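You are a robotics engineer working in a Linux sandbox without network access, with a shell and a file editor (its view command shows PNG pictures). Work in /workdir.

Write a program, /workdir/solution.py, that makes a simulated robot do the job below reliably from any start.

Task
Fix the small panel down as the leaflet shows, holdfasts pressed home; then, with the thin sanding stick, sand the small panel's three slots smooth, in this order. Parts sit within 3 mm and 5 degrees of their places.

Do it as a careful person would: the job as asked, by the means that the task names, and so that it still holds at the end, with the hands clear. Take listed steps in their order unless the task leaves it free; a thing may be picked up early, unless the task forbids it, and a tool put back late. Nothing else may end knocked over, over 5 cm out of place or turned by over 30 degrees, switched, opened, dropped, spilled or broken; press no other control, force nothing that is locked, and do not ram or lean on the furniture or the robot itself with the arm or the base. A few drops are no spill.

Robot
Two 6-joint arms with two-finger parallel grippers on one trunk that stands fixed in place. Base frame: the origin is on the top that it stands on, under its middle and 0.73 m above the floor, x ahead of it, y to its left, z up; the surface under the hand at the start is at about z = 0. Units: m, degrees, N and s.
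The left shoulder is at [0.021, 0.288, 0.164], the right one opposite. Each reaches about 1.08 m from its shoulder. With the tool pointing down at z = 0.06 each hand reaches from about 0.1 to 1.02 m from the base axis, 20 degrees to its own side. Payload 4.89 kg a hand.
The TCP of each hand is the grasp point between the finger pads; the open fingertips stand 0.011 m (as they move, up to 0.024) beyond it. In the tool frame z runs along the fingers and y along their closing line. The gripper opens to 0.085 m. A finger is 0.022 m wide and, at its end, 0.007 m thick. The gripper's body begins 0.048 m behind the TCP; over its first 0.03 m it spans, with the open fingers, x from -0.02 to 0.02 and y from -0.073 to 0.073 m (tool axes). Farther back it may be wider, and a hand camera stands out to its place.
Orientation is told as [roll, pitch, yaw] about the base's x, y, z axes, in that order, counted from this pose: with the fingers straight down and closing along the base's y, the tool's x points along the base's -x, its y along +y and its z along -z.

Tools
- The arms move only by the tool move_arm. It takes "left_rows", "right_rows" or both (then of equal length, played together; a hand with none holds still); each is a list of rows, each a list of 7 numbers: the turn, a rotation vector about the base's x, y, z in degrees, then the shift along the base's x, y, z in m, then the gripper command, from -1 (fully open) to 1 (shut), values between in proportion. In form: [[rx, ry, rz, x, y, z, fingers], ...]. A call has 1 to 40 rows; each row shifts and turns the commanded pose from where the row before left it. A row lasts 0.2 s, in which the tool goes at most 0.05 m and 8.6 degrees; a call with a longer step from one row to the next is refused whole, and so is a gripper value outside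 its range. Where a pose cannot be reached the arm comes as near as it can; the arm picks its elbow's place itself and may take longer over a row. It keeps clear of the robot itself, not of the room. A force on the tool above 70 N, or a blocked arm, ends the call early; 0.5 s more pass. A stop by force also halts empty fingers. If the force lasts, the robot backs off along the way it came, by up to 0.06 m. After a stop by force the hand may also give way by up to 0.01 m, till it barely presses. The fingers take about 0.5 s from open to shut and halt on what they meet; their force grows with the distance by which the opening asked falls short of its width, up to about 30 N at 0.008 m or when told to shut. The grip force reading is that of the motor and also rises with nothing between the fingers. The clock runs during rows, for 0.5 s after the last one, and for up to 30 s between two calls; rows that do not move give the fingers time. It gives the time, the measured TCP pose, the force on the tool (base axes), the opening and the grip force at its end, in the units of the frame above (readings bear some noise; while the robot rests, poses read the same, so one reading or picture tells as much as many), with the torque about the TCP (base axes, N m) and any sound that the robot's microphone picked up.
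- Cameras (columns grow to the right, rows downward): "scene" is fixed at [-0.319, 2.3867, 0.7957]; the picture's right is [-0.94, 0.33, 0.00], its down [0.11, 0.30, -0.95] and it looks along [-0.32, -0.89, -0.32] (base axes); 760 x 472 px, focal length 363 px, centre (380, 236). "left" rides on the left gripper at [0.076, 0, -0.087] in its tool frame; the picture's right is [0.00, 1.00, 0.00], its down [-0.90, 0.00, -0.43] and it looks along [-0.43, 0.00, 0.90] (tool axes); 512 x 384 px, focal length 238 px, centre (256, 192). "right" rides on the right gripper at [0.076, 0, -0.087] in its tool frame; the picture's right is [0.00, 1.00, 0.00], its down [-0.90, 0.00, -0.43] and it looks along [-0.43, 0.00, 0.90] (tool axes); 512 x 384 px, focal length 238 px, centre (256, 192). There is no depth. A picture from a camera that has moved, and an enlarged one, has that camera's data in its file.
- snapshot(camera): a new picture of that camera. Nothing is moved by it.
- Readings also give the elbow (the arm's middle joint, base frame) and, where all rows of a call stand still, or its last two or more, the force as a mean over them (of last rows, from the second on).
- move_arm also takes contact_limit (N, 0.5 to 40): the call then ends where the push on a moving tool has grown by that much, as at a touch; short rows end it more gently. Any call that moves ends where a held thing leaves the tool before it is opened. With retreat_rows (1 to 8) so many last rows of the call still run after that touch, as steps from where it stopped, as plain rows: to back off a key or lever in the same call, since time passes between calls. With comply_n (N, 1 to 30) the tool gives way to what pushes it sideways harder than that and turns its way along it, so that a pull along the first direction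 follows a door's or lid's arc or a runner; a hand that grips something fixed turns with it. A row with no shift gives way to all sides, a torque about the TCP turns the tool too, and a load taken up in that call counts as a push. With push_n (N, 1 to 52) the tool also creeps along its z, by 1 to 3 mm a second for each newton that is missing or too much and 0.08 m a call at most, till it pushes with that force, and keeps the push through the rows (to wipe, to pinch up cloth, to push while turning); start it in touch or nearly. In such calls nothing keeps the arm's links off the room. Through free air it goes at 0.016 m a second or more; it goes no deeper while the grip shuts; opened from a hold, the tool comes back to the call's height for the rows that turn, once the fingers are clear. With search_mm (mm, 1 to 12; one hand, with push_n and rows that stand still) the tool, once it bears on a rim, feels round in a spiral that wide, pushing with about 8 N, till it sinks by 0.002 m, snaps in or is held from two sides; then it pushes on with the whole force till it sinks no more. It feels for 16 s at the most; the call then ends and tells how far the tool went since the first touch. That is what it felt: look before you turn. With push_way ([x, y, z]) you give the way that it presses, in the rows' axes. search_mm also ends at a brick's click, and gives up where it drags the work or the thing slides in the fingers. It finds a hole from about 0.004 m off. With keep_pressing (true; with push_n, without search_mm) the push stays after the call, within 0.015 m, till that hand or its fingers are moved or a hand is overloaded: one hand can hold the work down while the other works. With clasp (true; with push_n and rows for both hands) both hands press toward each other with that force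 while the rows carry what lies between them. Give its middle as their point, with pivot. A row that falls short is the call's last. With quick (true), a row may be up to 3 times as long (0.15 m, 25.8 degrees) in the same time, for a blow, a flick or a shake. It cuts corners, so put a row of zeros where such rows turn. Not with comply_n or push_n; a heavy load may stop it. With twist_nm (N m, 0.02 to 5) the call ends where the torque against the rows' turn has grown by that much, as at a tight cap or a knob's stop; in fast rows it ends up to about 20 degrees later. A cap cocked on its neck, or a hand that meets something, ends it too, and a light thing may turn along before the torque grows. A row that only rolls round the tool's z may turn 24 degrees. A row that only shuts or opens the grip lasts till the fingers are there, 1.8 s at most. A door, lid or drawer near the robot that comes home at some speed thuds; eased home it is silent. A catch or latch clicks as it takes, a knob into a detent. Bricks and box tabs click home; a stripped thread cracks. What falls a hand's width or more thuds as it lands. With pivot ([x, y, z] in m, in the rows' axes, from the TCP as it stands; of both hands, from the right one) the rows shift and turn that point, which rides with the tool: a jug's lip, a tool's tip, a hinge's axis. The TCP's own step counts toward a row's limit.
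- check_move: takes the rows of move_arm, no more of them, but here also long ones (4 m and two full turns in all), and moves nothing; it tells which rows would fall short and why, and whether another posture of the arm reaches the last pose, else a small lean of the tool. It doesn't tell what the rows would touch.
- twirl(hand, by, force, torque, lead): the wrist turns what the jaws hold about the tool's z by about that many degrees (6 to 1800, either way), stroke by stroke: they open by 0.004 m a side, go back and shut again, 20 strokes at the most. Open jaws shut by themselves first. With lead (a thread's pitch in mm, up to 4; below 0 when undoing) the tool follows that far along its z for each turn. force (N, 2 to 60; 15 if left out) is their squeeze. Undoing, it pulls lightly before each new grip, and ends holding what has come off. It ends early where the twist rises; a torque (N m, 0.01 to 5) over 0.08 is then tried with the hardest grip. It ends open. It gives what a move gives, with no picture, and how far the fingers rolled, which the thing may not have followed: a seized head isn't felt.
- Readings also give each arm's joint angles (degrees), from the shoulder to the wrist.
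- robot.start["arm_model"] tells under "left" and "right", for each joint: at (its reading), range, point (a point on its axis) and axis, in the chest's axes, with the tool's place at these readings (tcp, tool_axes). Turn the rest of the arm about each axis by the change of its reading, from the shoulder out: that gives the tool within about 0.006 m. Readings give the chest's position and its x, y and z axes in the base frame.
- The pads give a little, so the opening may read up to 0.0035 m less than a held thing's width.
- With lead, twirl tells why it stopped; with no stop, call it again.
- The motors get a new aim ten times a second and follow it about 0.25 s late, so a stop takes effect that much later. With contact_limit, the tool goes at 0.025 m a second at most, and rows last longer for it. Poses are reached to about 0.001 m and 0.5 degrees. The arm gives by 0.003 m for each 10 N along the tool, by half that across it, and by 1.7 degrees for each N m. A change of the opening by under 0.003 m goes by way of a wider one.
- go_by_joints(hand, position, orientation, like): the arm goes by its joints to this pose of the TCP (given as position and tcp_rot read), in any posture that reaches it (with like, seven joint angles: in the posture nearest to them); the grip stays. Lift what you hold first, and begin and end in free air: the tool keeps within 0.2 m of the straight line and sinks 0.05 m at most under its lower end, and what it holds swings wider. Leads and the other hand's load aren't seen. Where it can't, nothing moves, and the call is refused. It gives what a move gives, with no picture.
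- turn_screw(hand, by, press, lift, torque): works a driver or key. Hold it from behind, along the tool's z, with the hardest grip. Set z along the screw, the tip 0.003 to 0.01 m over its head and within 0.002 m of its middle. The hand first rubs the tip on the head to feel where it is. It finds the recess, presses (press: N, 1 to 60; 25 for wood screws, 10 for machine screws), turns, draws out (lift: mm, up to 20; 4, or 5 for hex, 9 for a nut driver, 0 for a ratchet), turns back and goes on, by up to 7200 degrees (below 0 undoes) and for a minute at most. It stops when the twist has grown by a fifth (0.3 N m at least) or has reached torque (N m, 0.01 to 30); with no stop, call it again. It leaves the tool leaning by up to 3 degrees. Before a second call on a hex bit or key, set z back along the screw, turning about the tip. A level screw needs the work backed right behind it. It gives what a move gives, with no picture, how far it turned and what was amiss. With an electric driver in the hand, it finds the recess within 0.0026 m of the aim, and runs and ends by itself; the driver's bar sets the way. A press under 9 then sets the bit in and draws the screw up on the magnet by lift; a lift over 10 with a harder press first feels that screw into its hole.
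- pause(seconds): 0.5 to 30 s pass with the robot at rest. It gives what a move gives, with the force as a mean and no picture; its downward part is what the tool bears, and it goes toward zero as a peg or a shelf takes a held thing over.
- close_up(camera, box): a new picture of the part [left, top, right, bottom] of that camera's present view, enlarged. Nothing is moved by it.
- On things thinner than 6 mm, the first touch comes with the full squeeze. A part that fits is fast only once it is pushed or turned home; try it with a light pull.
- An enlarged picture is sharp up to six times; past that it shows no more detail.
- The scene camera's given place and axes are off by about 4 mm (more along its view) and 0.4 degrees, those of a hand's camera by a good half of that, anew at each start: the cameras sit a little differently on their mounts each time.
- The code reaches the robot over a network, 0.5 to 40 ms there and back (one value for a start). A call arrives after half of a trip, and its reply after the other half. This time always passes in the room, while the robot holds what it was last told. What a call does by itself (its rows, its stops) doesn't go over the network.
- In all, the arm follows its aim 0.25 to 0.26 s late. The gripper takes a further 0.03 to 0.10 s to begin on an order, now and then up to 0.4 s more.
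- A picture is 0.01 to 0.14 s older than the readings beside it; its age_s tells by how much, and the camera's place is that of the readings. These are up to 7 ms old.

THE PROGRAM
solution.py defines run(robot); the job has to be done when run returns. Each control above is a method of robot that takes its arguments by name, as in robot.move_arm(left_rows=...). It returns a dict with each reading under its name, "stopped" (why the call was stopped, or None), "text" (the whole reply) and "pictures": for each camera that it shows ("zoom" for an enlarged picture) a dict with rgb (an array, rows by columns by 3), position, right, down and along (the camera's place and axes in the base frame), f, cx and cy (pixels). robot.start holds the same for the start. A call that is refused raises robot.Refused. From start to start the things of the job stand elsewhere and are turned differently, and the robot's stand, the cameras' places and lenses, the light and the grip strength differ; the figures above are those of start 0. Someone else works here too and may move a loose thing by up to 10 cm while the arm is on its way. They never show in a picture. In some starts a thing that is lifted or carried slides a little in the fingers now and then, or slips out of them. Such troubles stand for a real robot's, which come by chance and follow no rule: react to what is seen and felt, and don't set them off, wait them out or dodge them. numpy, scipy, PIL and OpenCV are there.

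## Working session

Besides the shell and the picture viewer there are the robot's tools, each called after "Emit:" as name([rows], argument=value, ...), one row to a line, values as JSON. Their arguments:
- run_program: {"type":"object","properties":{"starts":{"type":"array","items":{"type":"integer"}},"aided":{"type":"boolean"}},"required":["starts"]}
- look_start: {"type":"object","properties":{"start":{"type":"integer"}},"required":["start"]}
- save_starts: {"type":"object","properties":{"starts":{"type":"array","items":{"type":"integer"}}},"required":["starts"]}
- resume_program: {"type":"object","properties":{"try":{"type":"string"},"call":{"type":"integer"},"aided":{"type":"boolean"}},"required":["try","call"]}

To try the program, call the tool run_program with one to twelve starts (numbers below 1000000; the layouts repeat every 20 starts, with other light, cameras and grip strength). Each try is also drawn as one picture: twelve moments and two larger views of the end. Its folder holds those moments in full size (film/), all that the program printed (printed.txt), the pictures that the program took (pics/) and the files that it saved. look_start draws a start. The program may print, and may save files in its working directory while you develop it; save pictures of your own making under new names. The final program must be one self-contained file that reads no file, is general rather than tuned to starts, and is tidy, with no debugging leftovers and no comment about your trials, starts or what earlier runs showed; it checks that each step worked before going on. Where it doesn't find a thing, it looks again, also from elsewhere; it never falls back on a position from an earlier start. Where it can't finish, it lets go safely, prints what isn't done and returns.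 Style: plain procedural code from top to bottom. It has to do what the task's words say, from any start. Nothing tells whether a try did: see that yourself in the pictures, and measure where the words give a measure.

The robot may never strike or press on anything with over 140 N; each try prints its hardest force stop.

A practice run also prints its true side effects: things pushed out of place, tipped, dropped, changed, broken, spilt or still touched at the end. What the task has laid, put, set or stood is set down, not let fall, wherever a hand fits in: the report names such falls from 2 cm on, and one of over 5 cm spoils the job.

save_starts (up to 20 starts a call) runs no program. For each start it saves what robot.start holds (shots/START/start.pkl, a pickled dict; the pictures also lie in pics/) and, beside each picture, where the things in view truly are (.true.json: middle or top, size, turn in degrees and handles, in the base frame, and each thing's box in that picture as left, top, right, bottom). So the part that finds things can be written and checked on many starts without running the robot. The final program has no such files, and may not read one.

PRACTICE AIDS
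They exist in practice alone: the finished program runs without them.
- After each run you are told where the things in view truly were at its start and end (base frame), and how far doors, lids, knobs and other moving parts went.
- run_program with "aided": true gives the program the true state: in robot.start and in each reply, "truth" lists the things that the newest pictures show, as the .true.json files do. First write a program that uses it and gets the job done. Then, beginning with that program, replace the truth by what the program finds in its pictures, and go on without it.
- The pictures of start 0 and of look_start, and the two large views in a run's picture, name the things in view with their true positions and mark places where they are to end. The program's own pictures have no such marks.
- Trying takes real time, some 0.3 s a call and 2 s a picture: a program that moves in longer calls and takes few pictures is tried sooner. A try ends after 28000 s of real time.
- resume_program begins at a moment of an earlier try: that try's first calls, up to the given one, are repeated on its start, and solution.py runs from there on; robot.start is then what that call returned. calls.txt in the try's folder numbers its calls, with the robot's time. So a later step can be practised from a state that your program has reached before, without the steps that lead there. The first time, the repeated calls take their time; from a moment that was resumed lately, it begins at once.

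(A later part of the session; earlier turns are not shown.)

```bash
cd /workdir && cat src/6_job.py src/4_survey.py
```

```text
# ---------------------------------------------------------------- fixing the panel down

def move_aside(names):
    """Puts one of these things on a roomy part of the bench."""
    lay_down(take(names)[0])


def turn_up(names):
    """Turns one of these toppled blocks by a quarter, and looks how it has come to lie."""
    move_aside(names)
    survey()


def in_the_way(name, kind):
    """Whether a thing lies where a part of this kind has to come down."""
    points = apply(S["things"][name], SKIN[kind_of(name)])
    return over_board(name) and any(depth_outside(kind, apply(inverse(seat), points) * [1, 1, 0]).min() < 0.012
                                    for seat in free_seats(kind))


def hemmed_in(name, least):
    """Whether a holdfast that can be gripped now will be much harder to grip once the panel lies on its blocks."""
    staying = {other: pose for other, pose in S["things"].items() if other in (name, "stick") or kind_of(other) not in WIDTH}
    later = as_if(staying | parts_to_be(), best_grasp, [name])[0]
    return name not in S["laid down"] and later < 0.004 and best_grasp([name])[0] > max(later + 0.004, least)


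def set_part(kind):
    """Puts a block on its pins, or the panel on the blocks."""
    names = [name for name in loose(kind) if over_board(name)] or loose(kind)
    if sum(over_board(name) for name in names) > 1 or not best_grasp(names, free_seats(kind))[1]:
        return move_aside(names)
    hand, opening, target = take(names, free_seats(kind))
    name = S["load"][hand][0]
    carry(hand, shift(z=0.045) @ target)
    for _ in range(3):
        measure_load(hand)
        if lower(hand, target, 0.028) < 0.017:
            play(hand, [tool_pose(hand)], rest=6, push_n=15, push_way=[0, 0, -1])
        log("pushed", difference(target, load_pose(hand)))
        if height_over(hand, target) < 0.005:
            break
        straight(hand, shift(z=0.04 - height_over(hand, target)) @ tool_pose(hand))
    else:
        raise Trouble(f"the {kind} does not go down onto its seat")
    release(hand, opening)
    S["things"][name] = target
    set_opening(hand, OPEN)
    check_place(name, [picture_of(hand, name)])
    if not in_place(name):
        raise Trouble(f"the {kind} does not sit in its place")


def stand_in_hole(hand, target):
    """Lets a holdfast that hangs over its hole down till its pad lies on the panel, and lets go."""
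    name = S["load"][hand][0]
    for _ in range(3):
        straight(hand, shift(z=0.035 - height_over(hand, target)) @ tool_pose(hand))
        measure_load(hand, BY_THE_HEAD)
        line_up(hand, shift(z=0.03) @ target)
        measure_load(hand, BY_THE_HEAD)
        if let_into_hole(hand, target, 0.028):
            release(hand, HEAD_OPENING)
            S["things"][name] = target
            return
    raise Trouble("the holdfast does not go into its hole")


def press_home(hand, pose):
    """Presses on a holdfast's head with the shut fingertips."""
    top = shift(*apply(pose, (0, 0, SHANK_LENGTH + fingertip(0)))) @ turn(z=heading(pose)) @ DOWN
    set_opening(hand, 0.0)
    settle(hand, shift(z=0.012) @ top)
    if abs(guarded(hand, shift(z=-0.008) @ top, 4.0) - 0.008) > 0.005:
        raise Trouble("the fingertips did not meet the holdfast's head")
    play(hand, [tool_pose(hand)], rest=9, push_n=30)
    straight(hand, shift(z=0.015) @ tool_pose(hand))


def holds_fast(hand, name):
    """Tries a holdfast with a light pull. If it comes up, it stays in the hand."""
    pose = S["things"][name]
    set_opening(hand, HEAD_OPENING)
    if guarded(hand, pose @ HEAD_GRASP["holdfast"]) > 0.004:
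        raise Trouble("the fingers touched something on their way to the holdfast's head")
    squeeze(hand, name, pose)
    if guarded(hand, shift(z=0.007) @ tool_pose(hand), 6.0) < 0.004:
        return False
    release(hand, HEAD_OPENING)
    S["things"][name] = pose
    return True


def fasten(name, hand=None):
    """Presses home a holdfast that stands in its hole. One that stands askew is first set right."""
    seat = min(seats("holdfast"), key=lambda pose: apart(pose, S["things"][name])[0])
    if not hand:
        hand = max(HANDS, key=lambda either: SIDE[either] * (inverse(work_frame()) @ seat)[1, 3])
        park(OTHER[hand])
        travel(hand, hover_over(seat @ HEAD_GRASP["holdfast"]))
        watch(OTHER[hand], name, apply(seat, [[0, 0, 0.03], [0, 0, 0.11]]), side_views(OTHER[hand]))
    for _ in range(3):
        pose = check_place(name, [picture_of(either, name) for either in HANDS])
        square = in_place(name) and apart(pose, seat)[1] < 2.5
        if square:
            press_home(hand, pose)
        if holds_fast(hand, name):
            break
        stand_in_hole(hand, seat)
    else:
        raise Trouble("the holdfast does not hold fast")
    if not square:
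        press_home(hand, pose)
        release(hand, HEAD_OPENING)
    check_place(name, [picture_of(either, name) for either in HANDS])
    log("seated", difference(seat, S["things"][name]))
    if not in_place(name):
        raise Trouble("the holdfast does not sit in its place")
    S["fast"].add(name)


def set_holdfast():
    """Takes a holdfast up, stands it in its hole with the pad on the panel, and presses it home."""
    hand = take_by_the_head([name for name in loose("holdfast") if over_board(name)] or loose("holdfast"))
    name = S["load"][hand][0]
    target = max(free_seats("holdfast"), key=lambda pose: SIDE[hand] * pose[1, 3])
    carry(hand, shift(z=0.085) @ target)
    straight(hand, shift(z=-0.05) @ tool_pose(hand))
    watch_load(hand)
    stand_in_hole(hand, target)
    fasten(name, hand)


# ---------------------------------------------------------------- sanding

RUB = 4.0  # push on a wall, N
STROKE = (-0.041, -0.007)  # lowest and highest place of the stick's tip, from the panel's underside
WANDER = 0.036  # how far the stick goes towards each end of a slot
MOST_INSPECTIONS = 3


def panel_frame():
    """The panel's pose, turned so that its axes run like the board's."""
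    pose = S["things"]["panel"]
    return pose if pose[:3, 0] @ work_frame()[:3, 0] > 0 else pose @ turn(z=180)


def rub_wall(hand, slot, side):
    """Rubs a wall with strokes along the stick, wandering from end to end and dwelling at the ends."""
    panel = panel_frame()
    push = {"push_n": RUB, "push_way": [*map(float, side * panel[:3, 1])]}
    for passes, way in enumerate((1, -1, 1)):
        here = apply(inverse(panel) @ load_pose(hand), (0, 0, 0.04)) - (0, 0, 0.04)
        across = here[1] if passes else slot + side * (SLOT_HALF_WIDTH - PAPER_RADIUS)
        heights = np.resize([STROKE[0], np.mean(STROKE), STROKE[1], np.mean(STROKE)], 40)
        places = [(-way * WANDER * np.cos(angle), across, z) for angle, z in zip(np.linspace(0, np.pi, 40), heights)]
        poses = [shift(*panel[:3, :3] @ (place - here)) @ tool_pose(hand) for place in places]
        if not passes:
            straight(hand, poses[0])
            play(hand, [tool_pose(hand)], rest=5, **push)
            poses = [shift(*difference(poses[0], tool_pose(hand))[1]) @ pose for pose in poses]
        stopped = play(hand, poses, **push)["stopped"]
        check_grip(hand)
        beyond = side * (apply(inverse(panel) @ load_pose(hand), (0, 0, 0.04))[1] - slot)
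        log("rubbed", slot, side, round(beyond, 4), S["now"][hand + "_wrist_torque"])
        if stopped or not 0 < beyond < 0.014:
            raise Trouble(f"the stick did not run along the wall: {stopped or 'it was not felt where it should be'}")


def put_stick_back(hand):
    """Stands the stick in its hole in the tool stand."""
    park(OTHER[hand])
    homes = [stick_home(S["things"]["stand"]) @ turn(z=angle) for angle in (0, 180, 90, 270)]
    rooms = [min(room_to_work(hand, "stick", home, inverse(S["load"][hand][1]), HEAD_OPENING), 0.02) for home in homes]
    spin = inverse(homes[0]) @ homes[np.argmax(rooms)]
    carry(hand, shift(z=0.075) @ homes[0] @ spin)
    watch_load(hand)
    for _ in range(3):
        home = stick_home(check_place("stand", [picture_of(either, "stand") for either in HANDS])) @ spin
        measure_load(hand, BY_THE_HEAD)
        line_up(hand, shift(z=0.048) @ home)
        measure_load(hand, BY_THE_HEAD)
        if let_into_hole(hand, home, 0.048):
            break
        straight(hand, shift(z=0.075 - height_over(hand, home)) @ tool_pose(hand))
    else:
        raise Trouble("the stick does not go into its stand")
    release(hand, HEAD_OPENING)
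    S["things"]["stick"] = home
    check_place("stick", [picture_of(either, "stick") for either in HANDS])


def stick_at_home():
    stick, stand = (S["things"].get(name) for name in ("stick", "stand"))
    return stick is not None and stand is not None and apart(stick, stick_home(stand))[0] < 0.006 and upright(stick, 6)


def sand():
    """Takes the stick, sands the walls that are rough, and puts the stick back."""
    ways = [panel_frame() @ shift(z=PANEL_HEIGHT + 0.018) @ turn(z=angle) for angle in (0, 180)]
    hand = take_by_the_head(["stick"], ways)
    grasp = inverse(S["load"][hand][1])
    way = max(ways, key=lambda pose: min(room_to_work(hand, "stick", pose, grasp, 0.015), 0.03) - abs(wrist_roll(hand, pose @ grasp)) / 1e5)
    watching = False
    for slot in sorted({slot for slot, _ in S["rough"]}, key=lambda slot: SIDE[hand] * slot):
        above = shift(*(slot * panel_frame()[:3, 1])) @ way
        inside = shift(z=STROKE[0] - PANEL_HEIGHT - 0.018) @ above
        if watching:
            straight(hand, above @ inverse(S["load"][hand][1]))
        else:
            carry(hand, above)
            watch_load(hand)
            watching = True
        measure_load(hand, BY_THE_HEAD)
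        line_up(hand, above)
        if guarded(hand, inside @ inverse(S["load"][hand][1]), 4.0) > 0.004:
            raise Trouble("the stick did not go into the slot")
        for side in (-1, 1):
            if (slot, side) in S["rough"]:
                rub_wall(hand, slot, side)
                S["rough"].remove((slot, side))
        straight(hand, inside @ inverse(S["load"][hand][1]))
        straight(hand, above @ inverse(S["load"][hand][1]))
    put_stick_back(hand)


def fibres(picture, slot, side):
    """The share of a wall that raised fibres cover. They show as small light specks."""
    xs, zs = np.meshgrid(np.arange(-0.045, 0.045, 0.00025), np.arange(0, PANEL_HEIGHT, 0.00025))
    wall = apply(panel_frame(), np.dstack([xs, np.full_like(xs, slot + side * SLOT_HALF_WIDTH), zs]))
    brightness = cv2.GaussianBlur(sample(picture["log"], project(picture, wall)).mean(2), (0, 0), 1)
    specks = cv2.morphologyEx(brightness, cv2.MORPH_TOPHAT, np.ones((11, 11))) > 0.15
    return specks[(abs(xs) < 0.04) & (abs(zs - PANEL_HEIGHT / 2) < 0.0065)].mean()


def inspect():
    """Looks at all six walls from close by and notes those that are still rough."""
    rough = []
    for hand in HANDS:
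        side = -SIDE[hand]
        park(OTHER[hand])
        walls = {slot: apply(panel_frame(), box((-0.05, 0.05), (slot + side * SLOT_HALF_WIDTH,), (0, PANEL_HEIGHT))) for slot in SLOTS}
        watch(hand, "panel", apply(panel_frame(), [[0, slot, PANEL_HEIGHT + 0.003] for slot in SLOTS]),
              [(distance, 90 * SIDE[hand] + yaw, 35) for distance in (0.3, 0.36, 0.44) for yaw in (0, -15, 15)])
        check_place("panel", [picture_of(hand, "panel")])
        shares = {slot: fibres(look(hand, walls[slot]), slot, side) for slot in SLOTS}
        log("fibres", side, shares)
        rough += [(slot, side) for slot in SLOTS if shares[slot] > 0.002]
    S["rough"], S["inspected"] = rough, not rough
    S["inspections"] += 1


# ---------------------------------------------------------------- the job

MOST_TROUBLES, MOST_REPEATS = 30, 7  # the job is given up after so many troubles, or so many alike in a row


def next_step():
    """The step that is due, given where things are: function and arguments. None when the job is done."""
    fallen = [name for name in named("block") if top_face(S["things"][name])]
    if fallen:
        return turn_up, fallen
    for kind in ("block", "panel"):
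        if loose(kind):
            others = [name for other in WIDTH if other != kind for name in (loose if other == "block" else named)(other)]
            first = ([name for name in others if in_the_way(name, kind)]
                     or [name for name in loose("holdfast") if hemmed_in(name, 0.004 if kind == "block" else -1)])
            return (move_aside, first) if first else (set_part, kind)
    for name in named("holdfast"):
        if in_place(name) and name not in S["fast"]:
            return fasten, name
    if loose("holdfast"):
        return (set_holdfast,)
    if S["inspections"] == MOST_INSPECTIONS:
        return None
    if S["rough"] or not stick_at_home():
        return (sand,)
    return None if S["inspected"] else (inspect,)


def free_hands():
    """Takes both hands up and away from what they are near, and sets down what they hold."""
    for hand in HANDS:
        if S["load"][hand] and has_slipped(hand):
            S["load"][hand] = None
        if not S["load"][hand]:
            if tool_pose(hand)[2, 3] < 0.26:
                set_opening(hand, min(max(grip_width(hand) + 0.01, 0.025), OPEN))
                back = hover_over(tool_pose(hand))
                guarded(hand, back if within_reach(hand, [back]) else shift(z=HOVER) @ tool_pose(hand), 15.0)
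            set_opening(hand, OPEN)
    for hand in HANDS:
        if S["load"][hand]:
            if clearance(hand, tool_pose(hand), grip_width(hand), load=S["load"][hand], other=MAST) < 0.01:
                guarded(hand, shift(z=0.07) @ tool_pose(hand), 15.0)
            lay_down(hand)


def work():
    """Does step after step until the job is done."""
    for _ in range(25):
        step = next_step()
        log("STEP", step and (step[0].__name__, step[1:]))
        if not step:
            return
        step[0](*step[1:])
    raise Trouble("the steps do not lead to the end")


def give_up():
    """Leaves both hands empty and clear, as far as they can get."""
    for hand in HANDS:
        with suppress(Trouble):
            free_hands()
        with suppress(Trouble):
            if S["load"][hand]:
                guarded(hand, shift(z=-tool_pose(hand)[2, 3]) @ tool_pose(hand))
                release(hand, grip_width(hand) + 0.016)
            park(hand)


def not_done():
    """The parts of the job that are not done, in words."""
    parts = {"putting the blocks on their pins": sum(map(in_place, named("block"))) == 2,
             "laying the panel on the blocks": any(map(in_place, named("panel"))),
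             "pressing both holdfasts home": len(S["fast"]) == 2,
             "sanding the slots smooth": S["inspected"],
             "putting the stick back": not S["stick taken"] or stick_at_home()}
    return [words for words, done in parts.items() if not done]


def run(robot):
    begin(robot)
    troubles = []
    while len(troubles) < MOST_TROUBLES and troubles[-MOST_REPEATS:] != (troubles[-1:] or [""]) * MOST_REPEATS:
        try:
            free_hands()
            survey()
            work()
            for hand in HANDS:
                park(hand)
            break
        except Trouble as why:
            print(f"Trying again, because {why}.")
            troubles.append(str(why))
            log("TROUBLE", why)
    else:
        give_up()
    if not_done():
        print("Not done: " + ", ".join(not_done()) + ".")
    else:
        print("The panel is fixed down, its slots are smooth and the stick is back in its stand.")


# ---------------------------------------------------------------- where things belong

def named(kind):
    return [name for name in S["things"] if kind_of(name) == kind]


def work_frame():
    """The pose of the panel when it lies on the blocks."""
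    return S["things"]["board"] @ shift(WORK_X, 0, BLOCK_HEIGHT)


def seats(kind):
    """The poses in which a part belongs on the board."""
    if kind == "block":
        return [work_frame() @ turn(z=angle) @ shift(0, PINS[1][1], -BLOCK_HEIGHT) for angle in (0, 180)]
    if kind == "panel":
        return [work_frame() @ turn(z=angle) for angle in (0, 180)]
    return [S["things"]["board"] @ shift(x, y, BLOCK_HEIGHT + PANEL_HEIGHT - PAD_HEIGHT) for x, y in HOLES]


def parts_to_be():
    """All parts as they will sit on the board."""
    return {f"{kind} to be {k}": seat for kind in ("block", "panel", "holdfast") for k, seat in enumerate(seats(kind))}


def as_if(things, function, *arguments):
    """What a function would give if these were the things on the bench."""
    known, S["things"] = S["things"], things
    try:
        return function(*arguments)
    finally:
        S["things"] = known


def in_place(name):
    kind = kind_of(name)
    if kind not in ("block", "panel", "holdfast"):
        return False
    middle = shift(*SKIN[kind].mean(0))
    return any(np.less(apart(S["things"][name] @ middle, seat @ middle), (0.003, 5)).all() for seat in seats(kind))


def loose(kind):
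    return [name for name in named(kind) if not in_place(name)]


def free_seats(kind):
    filled = [S["things"][name] for name in named(kind) if in_place(name)]
    return [seat for seat in seats(kind) if all(apart(seat, pose)[0] > 0.02 for pose in filled)]


def over_board(name):
    """Whether any of a thing is on or over the board."""
    points = apply(inverse(S["things"]["board"]) @ S["things"][name], SKIN[kind_of(name)])
    return ((abs(points[:, :2]) < PARTS["board"][0].max(0)[:2] - 0.003).all(1) & (points[:, 2] > -0.005)).any()


# ---------------------------------------------------------------- looking about

def gaze(target, distance, yaw=0.0, slant=0.0):
    """The tool pose whose camera looks at a point from a distance, clear of the fingers."""
    return (shift(*target) @ turn(z=yaw) @ turn(y=slant) @ shift(z=distance)
            @ turn(y=11) @ DOWN @ shift(*-CAMERA_AT))


def parking(hand):
    return gaze((0.34, 0.48 * SIDE[hand], 0), 0.5)


def park(hand):
    S["opening"][hand] = S["opening"][hand] if S["load"][hand] else OPEN
    if apart(tool_pose(hand), parking(hand))[0] > 0.02:
        travel(hand, parking(hand))


def view_from(hand, pose, points=None):
    park(OTHER[hand])
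    travel(hand, pose)
    return look(hand, points)


# Places from above which the bench is searched: a first round, and a last for what no other has found.
FIRST_ROUND = [("left", 0.36, 0.42, 0), ("left", 0.24, 0.12, 0), ("left", 0.5, 0.08, 0), ("right", 0.45, -0.45, 0),
               ("right", 0.27, -0.33, 0), ("right", 0.19, -0.1, 0), ("right", 0.5, -0.17, 0)]
LAST_ROUND = [("right", 0.58, -0.33, 40), ("right", 0.36, -0.2, -40), ("right", 0.3, -0.55, -60), ("left", 0.17, 0.0, 0),
              ("left", 0.38, 0.2, 40), ("left", 0.55, 0.32, -40), ("left", 0.27, 0.5, 60)]


def rounds():
    """Batches of pictures: the bench from above, the board from its sides, then the bench from other places.
    With each comes the doubt that is due while there are more pictures to be had."""
    yield [view_from(hand, gaze((x, y, 0), 0.5, yaw)) for hand, x, y, yaw in FIRST_ROUND], 0.08
    if "board" in S["things"]:
        yield [view_from(hand, gaze(work_frame()[:3, 3], 0.43, yaw, -22)) for hand in ("right", "left") for yaw in (-60, 60)], 0.05
    yield [view_from(hand, gaze((x, y, 0), 0.5, yaw)) for hand, x, y, yaw in LAST_ROUND], 0.0


def calibrate(pictures):
    """Measures the board and how both cameras sit on their mounts, from several sides."""
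    board = S["things"]["board"]
    close = [view_from(hand, gaze(board[:3, 3], 0.38, yaw, slant), corners("board", board))
             for hand in ("right", "left") for yaw, slant in ((-70, -22), (0, 12), (70, -22))]
    for _ in range(2):
        board, share = fit("board", board, pictures + close, ON_BENCH, calibrate=True)
    log("board", board[:3, 3], heading(board), share, [difference(np.eye(4), S["mount"][h]) for h in HANDS])
    if share < SOUGHT["board"][1]:
        raise Trouble("the board could not be measured")
    S["things"]["board"], S["calibrated"] = board, True


def confirm(pictures):
    """Measures the loose things anew, and forgets those that the pictures no longer show.
    Blocks on their pins are left as they are while the panel may be covering them."""
    covered = "panel" not in S["things"] or over_board("panel")
    for name, known in list(S["things"].items()):
        kind = kind_of(name)
        if kind == "leaflet":
            pose, share = refit(name, known, pictures)
            log("confirm", name, round(share, 2), round(agreement(name, known, pictures), 2), apart(pose, known))
            S["things"][name] = pose if share > agreement(name, known, pictures) else known
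        elif kind in LOOSE_KINDS and name not in S["fast"] and not (kind == "block" and covered and in_place(name)):
            pose, share = refit(name, known, pictures)
            log("confirm", name, round(share, 2), apart(pose, known))
            if share < SOUGHT[kind][1] or kind == "block" and not upright(known, 20):
                del S["things"][name]
            elif not in_place(name) or apart(pose, known)[0] > 0.004:
                S["things"][name] = pose


def survey():
    """Finds everything on the bench."""
    pictures = []
    for batch, doubt in rounds():
        pictures += batch
        if not find("board", pictures):
            continue
        find("leaflet", pictures)
        if not S["calibrated"]:
            calibrate(pictures)
            find("leaflet", pictures)
        confirm(pictures)
        if all([find(kind, pictures, doubt) for kind in LOOSE_KINDS]):
            log("things", [(n, p[:3, 3].round(4), round(heading(p), 1), round(np.degrees(np.arccos(min(p[2, 2], 1))))) for n, p in S["things"].items()])
            return
    missing = [kind for kind in ("board",) + LOOSE_KINDS if len(named(kind)) < SOUGHT[kind][0]]
    untouched = [name for name in loose("holdfast") if name not in S["laid down"]] if missing == ["holdfast"] else []
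    if untouched:  # the two may lie across each other
        move_aside(untouched)
    raise Trouble("not found: " + ", ".join(missing))


def begin(robot):
    start = robot.start
    S.update({"robot": robot, "now": start, "shoulder": {}, "lens": {}, "mount": {}, "opening": {}, "load": {},
              "things": {}, "calibrated": False, "failed poses": [], "laid down": set(), "fast": set(),
              "stick taken": False, "rough": list(itertools.product(SLOTS, (-1, 1))), "inspected": False, "inspections": 0})
    for hand in HANDS:
        raw = start["pictures"][hand]
        S["shoulder"][hand] = np.add(start["arm_model"][hand]["point"][0], start["chest position"])
        S["lens"][hand] = {"f": raw["f"], "centre": np.array([raw["cx"], raw["cy"]]),
                           "on tool": inverse(tool_pose(hand)) @ camera_frame(hand, raw)}
        S["opening"][hand], S["load"][hand], S["mount"][hand] = OPEN, None, np.eye(4)
    for hand in HANDS:
        play(hand, line(tool_pose(hand), raised(tool_pose(hand), 0.36)))


def side_views(hand):
    return [(distance, 90 * SIDE[hand] + yaw, slant) for yaw in (0, -15, 15, -35, 35, -60, 60)
            for slant in (55, 45, 35) for distance in (0.3, 0.38)]


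def watch(hand, name, points, views):
    """Takes a hand to the first of the views (distance, yaw, slant) from which it sees these points of a thing freely."""
    for view in views:
        pose = gaze(np.mean(points, axis=0), *view)
        if not hidden(name, points, apply(pose, CAMERA_AT)).any() and clearance(hand, pose, OPEN) > 0.03:
            log("watch", hand, view)
            return travel(hand, pose)
    raise Trouble(f"the {hand} hand finds no place to look from")
```

```bash
cd /workdir && cat src/3_vision.py
```

```text
# ---------------------------------------------------------------- pictures

# For each kind: weights on log red, green and blue that make it stand out, and its usual contrast in them.
# Only differences within one picture are used, so exposure and colour cast drop out.
TINTS = {"board": ((0, 2, -1), 0.45), "block": ((1, -1.6, 0.6), 0.11), "panel": ((1, 0, -1), 0.4),
         "holdfast": ((-1.5, 0, 0.5), 0.55), "stick": ((1, 0, -1), 0.25), "stand": ((0.5, 0.5, 0), 0.5),
         "paper": ((1, -1.6, 0.6), 0.22), "wood": ((0.5, 0.5, 0), 0.7), "leaflet": ((0, 0, 1), 0.25)}
# Dark round marks on a thing: x, y, z, radius.
MARKS = {"board": [(x, y, 0.0005, 0.0041) for x, y in SCREWS] + [(x, y, 0, 0.0077) for x, y in HOLES],
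         "stand": [(x, y, STAND_HEIGHT, 0.0085) for x, y in STAND_HOLES]}


def tint_of(kind, colours):
    weights, contrast = TINTS[kind]
    return colours @ np.float32(weights) / contrast


def camera_frame(hand, raw):
    """A picture's camera pose. Its place is taken from the tool's reading, which is the truer one."""
    pose = shift(*apply(tool_pose(hand), CAMERA_AT))
    pose[:3, :3] = Rotation.from_matrix(np.column_stack([raw["right"], raw["down"], raw["along"]])).as_matrix()
    return pose


def camera_pose(picture):
    return picture["given"] @ S["mount"][picture["hand"]]


def project(picture, points, camera=None):
    local = apply(inverse(camera_pose(picture) if camera is None else camera), points)
    return local[..., :2] / np.maximum(local[..., 2:], 0.005) * picture["f"] + picture["centre"]


def sample(image, pixels):
    pixels = np.asarray(pixels, np.float32)
    return cv2.remap(image, pixels[..., 0], pixels[..., 1], cv2.INTER_LINEAR, borderValue=0)


def pixel_rays(picture):
    """Rays of unit depth through every fourth pixel, in the camera's frame."""
    height, width = picture["log"].shape[:2]
    pixels = np.dstack(np.meshgrid(np.arange(1.5, width, 4), np.arange(1.5, height, 4)))
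    return np.dstack([(pixels - picture["centre"]) / picture["f"], np.ones(pixels.shape[:2])])


def prepare(hand, raw):
    """A picture's log colours and camera, and a mask of the pixels that the robot does not fill."""
    picture = {"hand": hand, "given": camera_frame(hand, raw), "f": raw["f"], "centre": np.array([raw["cx"], raw["cy"]]) - 0.5,
               "log": np.log(cv2.GaussianBlur(raw["rgb"].astype(np.float32), (0, 0), 0.6) + 8)}
    rays = pixel_rays(picture)
    rays /= np.linalg.norm(rays, axis=2, keepdims=True)
    balls = np.vstack([robot_balls(h) for h in HANDS] + [MAST])
    centres = apply(inverse(camera_pose(picture)), balls[:, :3])
    tangents = (centres ** 2).sum(1) - (balls[:, 3] + 0.0015) ** 2
    ahead = (tangents > 0) & (centres[:, 2] > 0.015)
    free = ~(rays @ centres[ahead].T > np.sqrt(tangents[ahead])).any(2)
    picture["free"] = cv2.resize(free.astype(np.float32), raw["rgb"].shape[1::-1])
    return picture


def look(hand, points=None):
    """A picture from a hand's camera, enlarged to the given points if there are any."""
    if points is not None:
        lens = S["lens"][hand]
        pixels = project(lens, points, tool_pose(hand) @ lens["on tool"])
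        low, high = np.clip([pixels.min(0), pixels.max(0)], 0, 2 * lens["centre"])
        size = np.array([4, 3]) * int(max(((high - low + 12) / [4, 3]).max(), 22))
        if size[0] < 1.7 * lens["centre"][0]:
            corner = np.clip((low + high - size) / 2, 0, 2 * lens["centre"] - size).astype(int)
            reply = call("close_up", camera=hand, box=[*map(int, corner), *map(int, corner + size)])
            return prepare(hand, reply["pictures"]["zoom"])
    return prepare(hand, call("snapshot", camera=hand)["pictures"][hand])


def corners(name, pose, margin=0.012):
    points = np.vstack(PARTS[kind_of(name)])
    return apply(pose, box(*zip(points.min(0) - margin, points.max(0) + margin)))


# ---------------------------------------------------------------- fitting a shape to pictures

def outline(kind, pose, picture, spacing=6.0):
    """Points of a thing's outline in a picture (in its own frame) and the outward directions in the picture."""
    points, normals, hulls = [], [], []
    for part in PARTS[kind][:1 if kind == "board" else None]:
        pixels = project(picture, apply(pose, part))
        hull = cv2.convexHull(pixels.astype(np.float32), returnPoints=False)[:, 0]
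        edges = pixels[np.roll(hull, -1)] - pixels[hull]
        lengths = np.linalg.norm(edges, axis=1)
        outward = edges[:, ::-1] * [1, -1] / np.maximum(lengths, 1e-9)[:, None]
        hulls.append((outward, (outward * pixels[hull]).sum(1)))
        ends = np.cumsum(lengths)
        places = np.linspace(0, ends[-1], int(min(ends[-1] / spacing, 250)) + 1, endpoint=False) + 0.5
        edge = np.searchsorted(ends, places) % len(hull)
        share = 1 - (ends[edge] - places)[:, None] / np.maximum(lengths[edge, None], 1e-9)
        points.append((1 - share) * part[hull[edge]] + share * part[np.roll(hull, -1)[edge]])
        normals.append(outward[edge])
    points, normals = np.vstack(points), np.vstack(normals)
    beyond = project(picture, apply(pose, points)) + 3 * normals
    bare = np.all([(beyond @ outward.T - offsets).max(1) > 1 for outward, offsets in hulls], axis=0) & (kind != "stand")
    points, normals = [points[bare]], [normals[bare]]
    angles = np.arange(16) * np.pi / 8
    filled = kind == "stand" and not S["stick taken"]  # the stick stands in the first hole
    for x, y, z, radius in MARKS.get(kind, ())[filled:]:
        points.append(np.column_stack([x + radius * np.cos(angles), y + radius * np.sin(angles), np.full(16, z)]))
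        pixels = project(picture, apply(pose, points[-1]))
        inward = (np.roll(pixels, 1, axis=0) - np.roll(pixels, -1, axis=0))[:, ::-1] * [-1, 1]
        normals.append(inward / np.linalg.norm(inward, axis=1, keepdims=True))
    return np.vstack(points), np.vstack(normals)


def first_hit(name, points, eye):
    """The share of the way from the eye to each point at which another thing is met; 1 where none is."""
    shares = np.ones(len(points))
    loads = [(S["load"][hand][0], load_pose(hand)) for hand in HANDS if S["load"][hand]]
    for other, pose in [*S["things"].items(), *loads]:
        if other != name and kind_of(other) != "holdfast":
            for faces in FACES[kind_of(other)]:
                near, far = (apply(inverse(pose), p) @ faces[:, :3].T + faces[:, 3] + 0.002 for p in (eye, points))
                cut = near / (near - far + 1e-12)
                enters, leaves = np.where(far < near, cut, 0).max(1), np.where(far > near, cut, 1).min(1)
                shares = np.where(enters < leaves, np.minimum(shares, enters), shares)
    return shares


def hidden(name, points, eye):
    return first_hit(name, points, eye) < 0.99


def find_edges(name, pose, picture, reach):
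    """Looks across the expected outline for the thing's edge. Gives the outline points that are in view,
    their directions, the edge pixels, whether each is a clear edge, and metres per pixel."""
    kind = kind_of(name)
    points, normals = outline(kind, pose, picture)
    world = apply(pose, points)
    pixels, scale = project(picture, world), apply(inverse(camera_pose(picture)), world)[:, 2] / picture["f"]
    if not len(points):
        return points, normals, pixels, np.zeros(0, bool), scale
    seen = (sample(picture["free"], pixels[:, None] + [[-4], [0], [4]] * normals[:, None]).min(1) > 0.99) & (scale > 0)
    seen &= ~hidden(name, world, camera_pose(picture)[:3, 3])
    points, normals, pixels, scale = points[seen], normals[seen], pixels[seen], scale[seen]
    if not len(points):
        return points, normals, pixels, np.zeros(0, bool), scale
    span = np.clip(reach / scale, 2.0, 40.0)[:, None]
    steps = np.arange(-int(span.max()) - 4, int(span.max()) + 4.1, 0.5)
    across = pixels[:, None] + steps[:, None] * normals[:, None]
    colours = np.mean([sample(picture["log"], across + side * normals[:, None, ::-1] * [1, -1]) for side in (-1.2, 0, 1.2)], 0)
    outwards = -gaussian_filter1d(colours, 3.0, axis=1, order=1) * 8
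    fall = tint_of(kind, outwards)
    if kind == "stick":  # its bare wood is paler than the panel, and stands out from the board only by its shadow
        wood = np.maximum(abs(fall), tint_of("wood", outwards))
        fall = np.where(points[:, 2:] < PAPER_LENGTH + 0.0005, tint_of("paper", outwards), wood)
    sharp = np.linalg.norm(gaussian_filter1d(np.exp(colours), 1.6, axis=1, order=1), axis=2)
    usable = (abs(steps) <= span) & (sample(picture["free"], across) > 0.99)
    merit = np.clip(fall, 0, 0.6) * sharp * usable
    peak = np.clip((merit * (1.3 - abs(steps) / span)).argmax(1), 1, len(steps) - 2)
    rows = np.arange(len(points))
    before, top, after = (sharp[rows, peak + k] for k in (-1, 0, 1))
    offset = steps[peak] + np.clip(0.25 * (after - before) / np.maximum(2 * top - before - after, 1e-6), -0.5, 0.5)
    return points, normals, pixels + offset[:, None] * normals, (fall[rows, peak] > 0.25) & (merit[rows, peak] > 0), scale


def nudge(numbers):
    return shift(*numbers[3:6]) @ turn(*numbers[:3])


def fit(name, pose, pictures, give, reach=0.008, pivot=None, calibrate=False):
    """Moves a pose until the thing's outline lies on the edges in the pictures. give tells how freely it may
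    turn about and shift along the axes of pivot. Returns the pose and the share of the outline that agrees."""
    pivot = shift(*corners(name, pose).mean(0)) if pivot is None else pivot
    start, mounts = inverse(pivot) @ pose, dict(S["mount"])
    give = np.concatenate([give] + [[0.5] * 3 + [0.004] * 3] * (2 * calibrate) + [[0.3]])  # last: blur, in pixels
    numbers = np.zeros(len(give))

    def misses(scaled):
        moved = pivot @ nudge(scaled * give) @ start
        errors = [scaled * 0.6]
        for picture, (points, normals, edges, clear, _) in zip(pictures, found):
            camera = picture["given"] @ mounts[picture["hand"]]
            if calibrate:
                camera = camera @ nudge((scaled * give)[6 + 6 * HANDS.index(picture["hand"]):])
            miss = ((project(picture, apply(moved, points[clear]), camera) - edges[clear]) * normals[clear]).sum(1)
            miss += scaled[-1] * give[-1]
            errors.append(np.sign(miss) * np.sqrt(np.log1p((miss / softness) ** 2)) * softness)
        return np.concatenate(errors)

    for share, softness in ((1.0, 4.0), (0.6, 2.0), (0.3, 1.0), (0.15, 0.6)):
        found = [find_edges(name, pose, picture, reach * share) for picture in pictures]
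        numbers = least_squares(misses, numbers, max_nfev=12).x
        pose = pivot @ nudge(numbers * give) @ start
        for k, hand in enumerate(HANDS[:2 * calibrate]):
            S["mount"][hand] = mounts[hand] @ nudge((numbers * give)[6 + 6 * k:])
    return pose, agreement(name, pose, pictures)


# How far outside its outline a thing's edge is seen, and within what. Shade makes dark things look wider, light ones narrower.
EDGE_TOLERANCE = {"holdfast": (0.00075, 0.00175), "stick": (-0.00075, 0.00175), "leaflet": (0, 0.005)}


def agreement(name, pose, pictures):
    """The share of a thing's outline, as far as it is in view, that lies on clear edges.
    What tells its place along its length (hook, paper, ends) counts as much as all the rest."""
    kind, good, places = kind_of(name), [], []
    offset, tolerance = EDGE_TOLERANCE.get(kind, (0, 0.001))
    for picture in pictures:
        points, normals, edges, clear, scale = find_edges(name, pose, picture, 2 * tolerance + 0.0005)
        miss = ((edges - project(picture, apply(pose, points))) * normals).sum(1) * scale
        good.append(clear & (abs(miss - offset) < np.maximum(1.2 * scale, tolerance)))
        places.append(points)
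    good, places = np.concatenate(good), np.vstack(places)
    telling = {"holdfast": places[:, 0] < -0.01, "stick": places[:, 2] < PAPER_LENGTH,
               "block": (abs(places[:, 0]) > 0.079) & (abs(places[:, 1]) < 0.027)}.get(kind)
    if telling is not None and min(telling.sum(), (~telling).sum()) > 8:
        return np.sqrt(good[telling].mean() * good[~telling].sum() / ((~telling).sum() + 4))
    return good.sum() / (len(good) + 8)


def lip_outward(pose, pictures):
    """Of a block's two upright poses, the one whose lip lies on the sharper edges, and whether they clearly show a lip."""
    rim = np.vstack([np.linspace((-0.036, 0.012, 0.05), (0.036, 0.012, 0.05), 12),
                     np.linspace((-0.036, 0.0155, 0.064), (0.036, 0.0155, 0.064), 12)]
                    + [np.linspace((x, 0.014, 0.056), (x, 0.021, 0.056), 6) for x in (-0.042, 0.042)])
    choices, scores, total = (pose, pose @ turn(z=180)), np.zeros(2), 0.0
    for picture in pictures:
        sight = unit(camera_pose(picture)[:3, 3] - pose[:3, 3])
        pixels = np.array([project(picture, apply(choice, rim)) for choice in choices])
        slopes = cv2.dilate(np.linalg.norm(np.gradient(picture["log"][..., 0]), axis=0), np.ones((3, 3)))
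        weights = (sample(picture["free"], pixels).min(0) > 0.99) * (1 - (sight @ pose[:3, 1]) ** 2) ** 12
        scores += np.minimum(sample(slopes, pixels) / 0.15, 1) @ weights
        total += weights.sum()
    return choices[scores.argmax()], np.ptp(scores) > 0.42 * total


ON_BENCH = (0.01, 0.01, 10, 0.02, 0.02, 0.00001)
ANY_WAY = (8, 8, 10, 0.02, 0.02, 0.008)


def upright(pose, within=3.0):
    return pose[2, 2] > np.cos(np.radians(within))


def freedom(kind, pose):
    """How a thing may differ from a pose: a thing that stands flat can only slide and turn."""
    if kind == "stick" and upright(pose):
        return 1, 1, 3, 0.003, 0.003, 0.0005
    return ON_BENCH if kind != "holdfast" and upright(pose, 0.5) else ANY_WAY


# ---------------------------------------------------------------- searching the bench

CELL = 0.003
MAP_X, MAP_Y, MAP_Z = np.arange(-0.09, 0.81, CELL), np.arange(-0.99, 0.75, CELL), np.arange(0.007, 0.23, 0.006)


def on_our_bench():
    return abs(MAP_Y - S["things"]["board"][1, 3]) < 0.64


def plan_view(kind, pictures, height):
    """How the kind's tint stands out on a level plane, averaged over the pictures that see each place."""
    places = np.dstack([*np.meshgrid(MAP_X, MAP_Y, indexing="ij"), np.full((len(MAP_X), len(MAP_Y)), height)])
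    total, count = np.zeros(places.shape[:2], np.float32), np.zeros(places.shape[:2], np.float32)
    for picture in pictures:
        pixels = project(picture, places)
        sight = places - camera_pose(picture)[:3, 3]
        weight = (sample(picture["free"], pixels) > 0.99) * (sight[..., 2] ** 2 / (sight ** 2).sum(2)) ** 6
        tint = tint_of(kind, picture["log"])
        tint -= np.median(tint[picture["free"] > 0.99])
        total += weight * sample(tint if kind == "stand" else np.maximum(tint, 0), pixels)
        count += weight
    return np.where(count > 0.003, total / np.maximum(count, 1e-6), np.nan).astype(np.float32)


def probes(kind):
    """Pairs of places just inside and just outside the outline of a thing that stands flat, seen from above."""
    if kind == "leaflet":
        return [((-0.087, y), (-0.106, y)) for y in np.linspace(-0.2, 0.2, 24)]
    above = {"hand": "left", "given": shift(z=10) @ turn(x=180) @ inverse(S["mount"]["left"]), "f": 1e4, "centre": np.zeros(2)}
    points, normals = outline(kind, np.eye(4), above, 14 if kind == "block" else 30)
    inner = 0.005 if kind == "stand" else 0.006
    return [(point - inner * normal, point + 0.008 * normal) for point, normal in zip(points[:, :2], normals * [1, -1])]


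def search_level(kind, pictures, level, height, headings, count):
    """The likeliest poses of a thing that stands flat at some level, with its outline at the given height."""
    view, margin = plan_view(kind, pictures, height), 75
    padded = np.pad(view, margin, constant_values=np.nan)
    best, best_heading = np.zeros(view.shape, np.float32), np.zeros(view.shape)
    pairs = np.array(probes(kind))
    for angle in headings:
        score = np.zeros(view.shape, np.float32)
        for pair in np.rint(pairs @ turn(z=angle)[:2, :2].T / CELL).astype(int) + margin:
            inside, outside = (padded[i:i + view.shape[0], j:j + view.shape[1]] for i, j in pair)
            score += np.fmax(np.minimum(inside - outside, 1), -0.1)
        best_heading[score > best] = angle
        best = np.maximum(best, score)
    if kind not in ("board", "leaflet"):
        best *= on_our_bench()
    poses, gap_x, gap_y = [], 8, 25 if kind == "leaflet" else 8
    for _ in range(14):
        i, j = np.unravel_index(best.argmax(), best.shape)
        poses.append(shift(MAP_X[i], MAP_Y[j], level) @ turn(z=best_heading[i, j]))
        best[max(i - gap_x, 0):i + gap_x + 1, max(j - gap_y, 0):j + gap_y + 1] = 0
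    return [pose for pose in poses if not taken(kind, pose, 0.018)][:count]


# Parts of things that look like streaks themselves: the slots and the leaflet's print.
STREAKY = {"panel": [box((-0.046, 0.046), (y - 0.014, y + 0.014), (PANEL_HEIGHT,)) for y in SLOTS], "leaflet": PARTS["leaflet"]}


def streak_volume(tint, pictures):
    """For a stack of level planes: how well the pictures agree that a thin streak of this tint passes through each place."""
    total, count = np.zeros((2, len(MAP_X), len(MAP_Y), len(MAP_Z)), np.float32)
    floor = np.dstack([*np.meshgrid(MAP_X, MAP_Y, indexing="ij"), np.zeros(total.shape[:2])])
    for picture in pictures:
        camera, size = camera_pose(picture), picture["free"].shape[::-1]
        width = 21 if tint == "wood" else 15
        streaks = np.minimum(cv2.morphologyEx(tint_of(tint, picture["log"]), cv2.MORPH_TOPHAT, np.ones((width, width))), 1)
        rays = pixel_rays(picture)
        depth = first_hit("", apply(camera, rays.reshape(-1, 3)), camera[:3, 3]).reshape(rays.shape[:2])
        depth = cv2.resize(depth.astype(np.float32), size) * (picture["free"] > 0.99)
        for name, pose in S["things"].items():
            for part in STREAKY.get(kind_of(name), ()) if tint != "paper" or name != "panel" else ():
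                cv2.fillConvexPoly(depth, cv2.convexHull(project(picture, apply(pose, part)).clip(-9999, 9999).astype(np.int32)), 0)
        local = apply(inverse(camera), floor).astype(np.float32)
        for level, height in enumerate(MAP_Z):
            places = local + np.float32(height * camera[2, :3])
            pixels = places[..., :2] * (picture["f"] / np.maximum(places[..., 2:], 0.05)) + np.float32(picture["centre"])
            seen = sample(depth, pixels) > np.maximum(places[..., 2], 0.05)
            total[..., level] += seen * sample(streaks, pixels)
            count[..., level] += seen
    return gaussian_filter(total / (count + 1.5), (0.7, 0.7, 0.5), mode="nearest") * on_our_bench()[:, None]


# The straight parts of the thin things: tint, and how far from the tip each begins and ends.
STREAKS = {"holdfast": [("holdfast", 0, SHANK_LENGTH)], "stick": [("paper", 0, PAPER_LENGTH), ("wood", PAPER_LENGTH, STICK_LENGTH)]}


def search_space(kind, pictures, tint, begins, ends):
    """The likeliest poses of a holdfast or the stick that may lie or lean in any way. First a straight part
    is sought as a streak, then which end is which and where the hook points."""
    length = ends - begins
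    volume = streak_volume(tint, pictures)
    corner, cell = np.array([MAP_X[0], MAP_Y[0], MAP_Z[0]]), np.array([CELL, CELL, MAP_Z[1] - MAP_Z[0]])

    def strength(points):
        values = map_coordinates(volume, np.moveaxis((points - corner) / cell, -1, 0), order=1, mode="nearest")
        return values * (points[..., 2] < MAP_Z[-1]) - (points[..., 2] < 0)

    peaks = np.argwhere((volume == maximum_filter(volume, 5)) & (volume > 0.1))
    peaks = peaks[np.argsort(-volume[tuple(peaks.T)])] * cell + corner
    for name, pose in S["things"].items():
        peaks = peaks[depth_outside(kind_of(name), apply(inverse(pose), peaks)) > 0.002]
    rises, bearings = np.linspace(0, 1, 900), np.arange(900) * GOLDEN_ANGLE
    ways = np.column_stack([np.sqrt(1 - rises ** 2) * np.cos(bearings), np.sqrt(1 - rises ** 2) * np.sin(bearings), rises])
    steps, streaks = np.linspace(-length, length, 41), []
    for peak in peaks[:250]:
        scores = uniform_filter1d(strength(peak + steps[:, None, None] * ways), 21, axis=0)[10:31]
        step, way = np.unravel_index(scores.argmax(), scores.shape)
        streaks.append((scores.max(), peak + steps[step + 10] * ways[way], ways[way]))
    poses, tried = [], []
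    for _, middle, way in sorted(streaks, key=lambda streak: -streak[0]):
        if len(poses) < 32 and all(np.linalg.norm(middle - there) > 0.02 or abs(way @ along) < 0.96 for there, along in tried):
            tried.append((middle, way))
            for along in (way, -way):
                pose = shift(*middle - along * (begins + ends) / 2) @ turn(z=np.degrees(np.arctan2(along[1], along[0]))) @ turn(y=np.degrees(np.arccos(along[2])))
                rolls = [pose @ turn(z=angle) for angle in (range(0, 360, 10) if kind == "holdfast" else [90])]
                pose = max(rolls, key=lambda rolled: strength(apply(rolled, HOOK)).sum())
                if (lying_flat(kind, pose) or supported(kind, pose, 0.025)) and not taken(kind, pose, 0.015):
                    poses.append(pose)
    return poses


# For each kind: how many there may be, the least agreement, and the ways in which it stands flat, the usual
# one first: height of its origin, height of its outline and headings.
SOUGHT = {"board": (1, 0.5, [(BOARD_HEIGHT, BOARD_HEIGHT, range(-30, 31, 3))]),
          "leaflet": (2, 0.45, [(0, 0, range(-30, 31, 3))]),
          "stand": (1, 0.5, [(0, STAND_HEIGHT, range(0, 360, 4))]),
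          "panel": (1, 0.6, [(z, z + PANEL_HEIGHT, range(0, 180, 3)) for z in (0, 0.03, 0.075)]),
          "block": (2, 0.5, [(z, z + BLOCK_HEIGHT, range(0, 180, 5)) for z in (0, 0.025, 0.04)]),
          "holdfast": (2, 0.68, []), "stick": (1, 0.55, [])}
LOOSE_KINDS = ("stand", "panel", "block", "holdfast", "stick")


def stick_home(stand):
    return stand @ shift(*STAND_HOLES[0], 0.008) @ turn(z=90)


# How the thin things lie on the bare bench: height of their axis, and their turn about it.
LYING = {"holdfast": [(SHANK_RADIUS, 83), (SHANK_RADIUS, -83)], "stick": [(0.0075, 90), (0.009, 0)]}


def lying_flat(kind, pose):
    """The poses in which a thin thing may lie on the bare bench, as far as they are close to this one."""
    along = shift(*apply(pose, (0, 0, BALANCE[kind]))[:2]) @ turn(z=heading(pose @ turn(y=-90))) @ turn(y=90) @ shift(z=-BALANCE[kind])
    flats = [shift(z=height) @ along @ turn(z=angle) for height, angle in LYING[kind]]
    return [flat for flat in flats if abs(apply(pose, [(0, 0, 0), (0, 0, 0.12)])[:, 2] - flat[2, 3]).max() < 0.02]


def refit(name, guess, pictures):
    """Fits a thing to pictures. It is taken to lie flat unless a tilt agrees clearly better."""
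    kind = kind_of(name)
    if kind == "leaflet":
        guess = fit(name, guess, pictures, ON_BENCH, 0.05)[0]
    pose, share = fit(name, guess, pictures, freedom(kind, guess), pivot=guess if kind == "stick" and upright(guess) else None)
    if kind in LYING:
        for flat, flat_share in sorted((fit(name, flat, pictures, ON_BENCH) for flat in lying_flat(kind, guess) or lying_flat(kind, pose)),
                                       key=lambda result: -result[1]):
            if flat_share > share - 0.12 and not taken(kind, flat, 0.003, name):
                return flat, flat_share
    if kind in ("block", "panel") and 0.15 < share < 0.75:
        tilted, tilted_share = fit(name, fit(name, pose, pictures, ANY_WAY, 0.016)[0], pictures, ANY_WAY)
        pose, share = (tilted, tilted_share) if tilted_share > share + 0.1 else (pose, share)
    if kind == "panel" and 0.3 < share < 0.72:  # much of its outline also agrees when it is taken to lie one slot further
        others = [fit(name, pose @ shift(y=step), pictures, freedom(kind, pose)) for step in (SLOTS[0], SLOTS[2])]
        pose, share = max([(pose, share)] + others, key=lambda result: result[1])
    return pose, share


def fit_block(name, guess, pictures):
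    """Fits a block of which it is not known which way up it is. It stands upright if its lip shows on top."""
    pose, has_lip = lip_outward(fit(name, guess, pictures, ON_BENCH)[0], pictures)
    pose, share = fit(name, pose, pictures, ON_BENCH)
    if share < 0.15 or has_lip and share > 0.75:
        return pose, share
    middle = fit(name, fit(name, pose, pictures, ANY_WAY, 0.016)[0], pictures, ANY_WAY)[0] @ shift(z=BLOCK_HEIGHT / 2)
    results = [(share + 0.2 * has_lip, pose, share)]
    for flip, roll in itertools.product((0, 180), (0, 90, 180, 270)):
        pose, share = fit(name, middle @ turn(z=flip) @ turn(x=roll) @ shift(z=-BLOCK_HEIGHT / 2), pictures, ANY_WAY)
        pose, has_lip = (pose, None) if top_face(pose) else lip_outward(pose, pictures)
        if apply(pose, SKIN["block"])[:, 2].min() > -0.004:
            results.append((share + {None: 0.03, True: 0.1, False: -0.1}[has_lip], pose, share))
    _, pose, share = max(results, key=lambda result: result[0])
    flat, flat_share = fit(name, shift(*pose[:2, 3], BOARD_HEIGHT * (pose[2, 3] > 0.012)) @ turn(z=heading(pose)), pictures, ON_BENCH)
    return (flat, flat_share) if upright(pose, 6) and flat_share > share - 0.1 else (pose, share - 0.1)


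def supported(kind, pose, slack):
    """Whether a thing lies or stands on the bench or leans on a known thing, rather than hanging in the air."""
    points = apply(pose, SKIN[kind])
    low, high = points[:, 2].min(), points[:, 2].max()
    return low > -slack and (high < 0.02 + slack or low < slack and upright(pose, 5) or room_around(balls_at(points), ()) < slack)


def taken(kind, pose, depth, ignore=None):
    """Whether a thing of this pose would stand so deep inside a known one. Pins, holdfasts and the stick may stand in holes."""
    drilled = {"block": "board", "holdfast": "board", "stick": "stand"}.get(kind) if upright(pose, 10) else None
    return any(depth_outside(kind_of(name), apply(inverse(there) @ pose, SKIN[kind])).min() < -depth
               for name, there in S["things"].items() if name not in (drilled, ignore))


def guesses(kind, pictures):
    """Batches of poses in which a thing may be, the likeliest first."""
    if kind == "stick" and "stand" in S["things"]:
        yield [stick_home(S["things"]["stand"])]
    for way in SOUGHT[kind][2]:
        yield search_level(kind, pictures, *way, 8 if kind == "leaflet" else 4)
    for streak in STREAKS.get(kind, ()):
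        poses = search_space(kind, pictures, *streak)
        yield from (poses[first:first + 16] for first in range(0, len(poses), 16))
    if kind == "holdfast":
        yield [seat @ turn(z=angle) for seat in free_seats(kind) for angle in range(0, 360, 20)]
    if kind == "stick":
        yield [work_frame() @ shift(x, y, -BLOCK_HEIGHT) for x in np.linspace(-0.036, 0.036, 9) for y in SLOTS]


def find(kind, pictures, doubt=0.0):
    """Seeks the things of a kind that aren't known yet; doubt raises the agreement asked for. Tells whether all are known then."""
    wanted, least, _ = SOUGHT[kind]
    missing = [name for name in [kind, kind + " 2"][:wanted] if name not in S["things"]]
    for batch in guesses(kind, pictures) if missing else ():
        results = [(fit_block if kind == "block" else refit)(missing[0], pose, pictures) for pose in batch]
        if kind == "stand" and not S["stick taken"]:
            results = [(pose, np.sqrt(share * refit("stick", stick_home(pose), pictures)[1])) for pose, share in results]
        for pose, share in sorted(results, key=lambda result: -result[1]):
            # A clear match may overlap more: shapes such as the slots' round ends are only roughly known.
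            slack = 0.015 if share > least + 0.15 and kind in ("stick", "panel") else 0.004
            log("  guess", kind, round(share, 2), taken(kind, pose, slack), corners(kind, pose).mean(0))
            if missing and share > least + doubt and not taken(kind, pose, slack) and (kind not in LYING or supported(kind, pose, 0.01)):
                S["things"][missing.pop(0)] = pose
        if not missing:
            break
    return not missing
```

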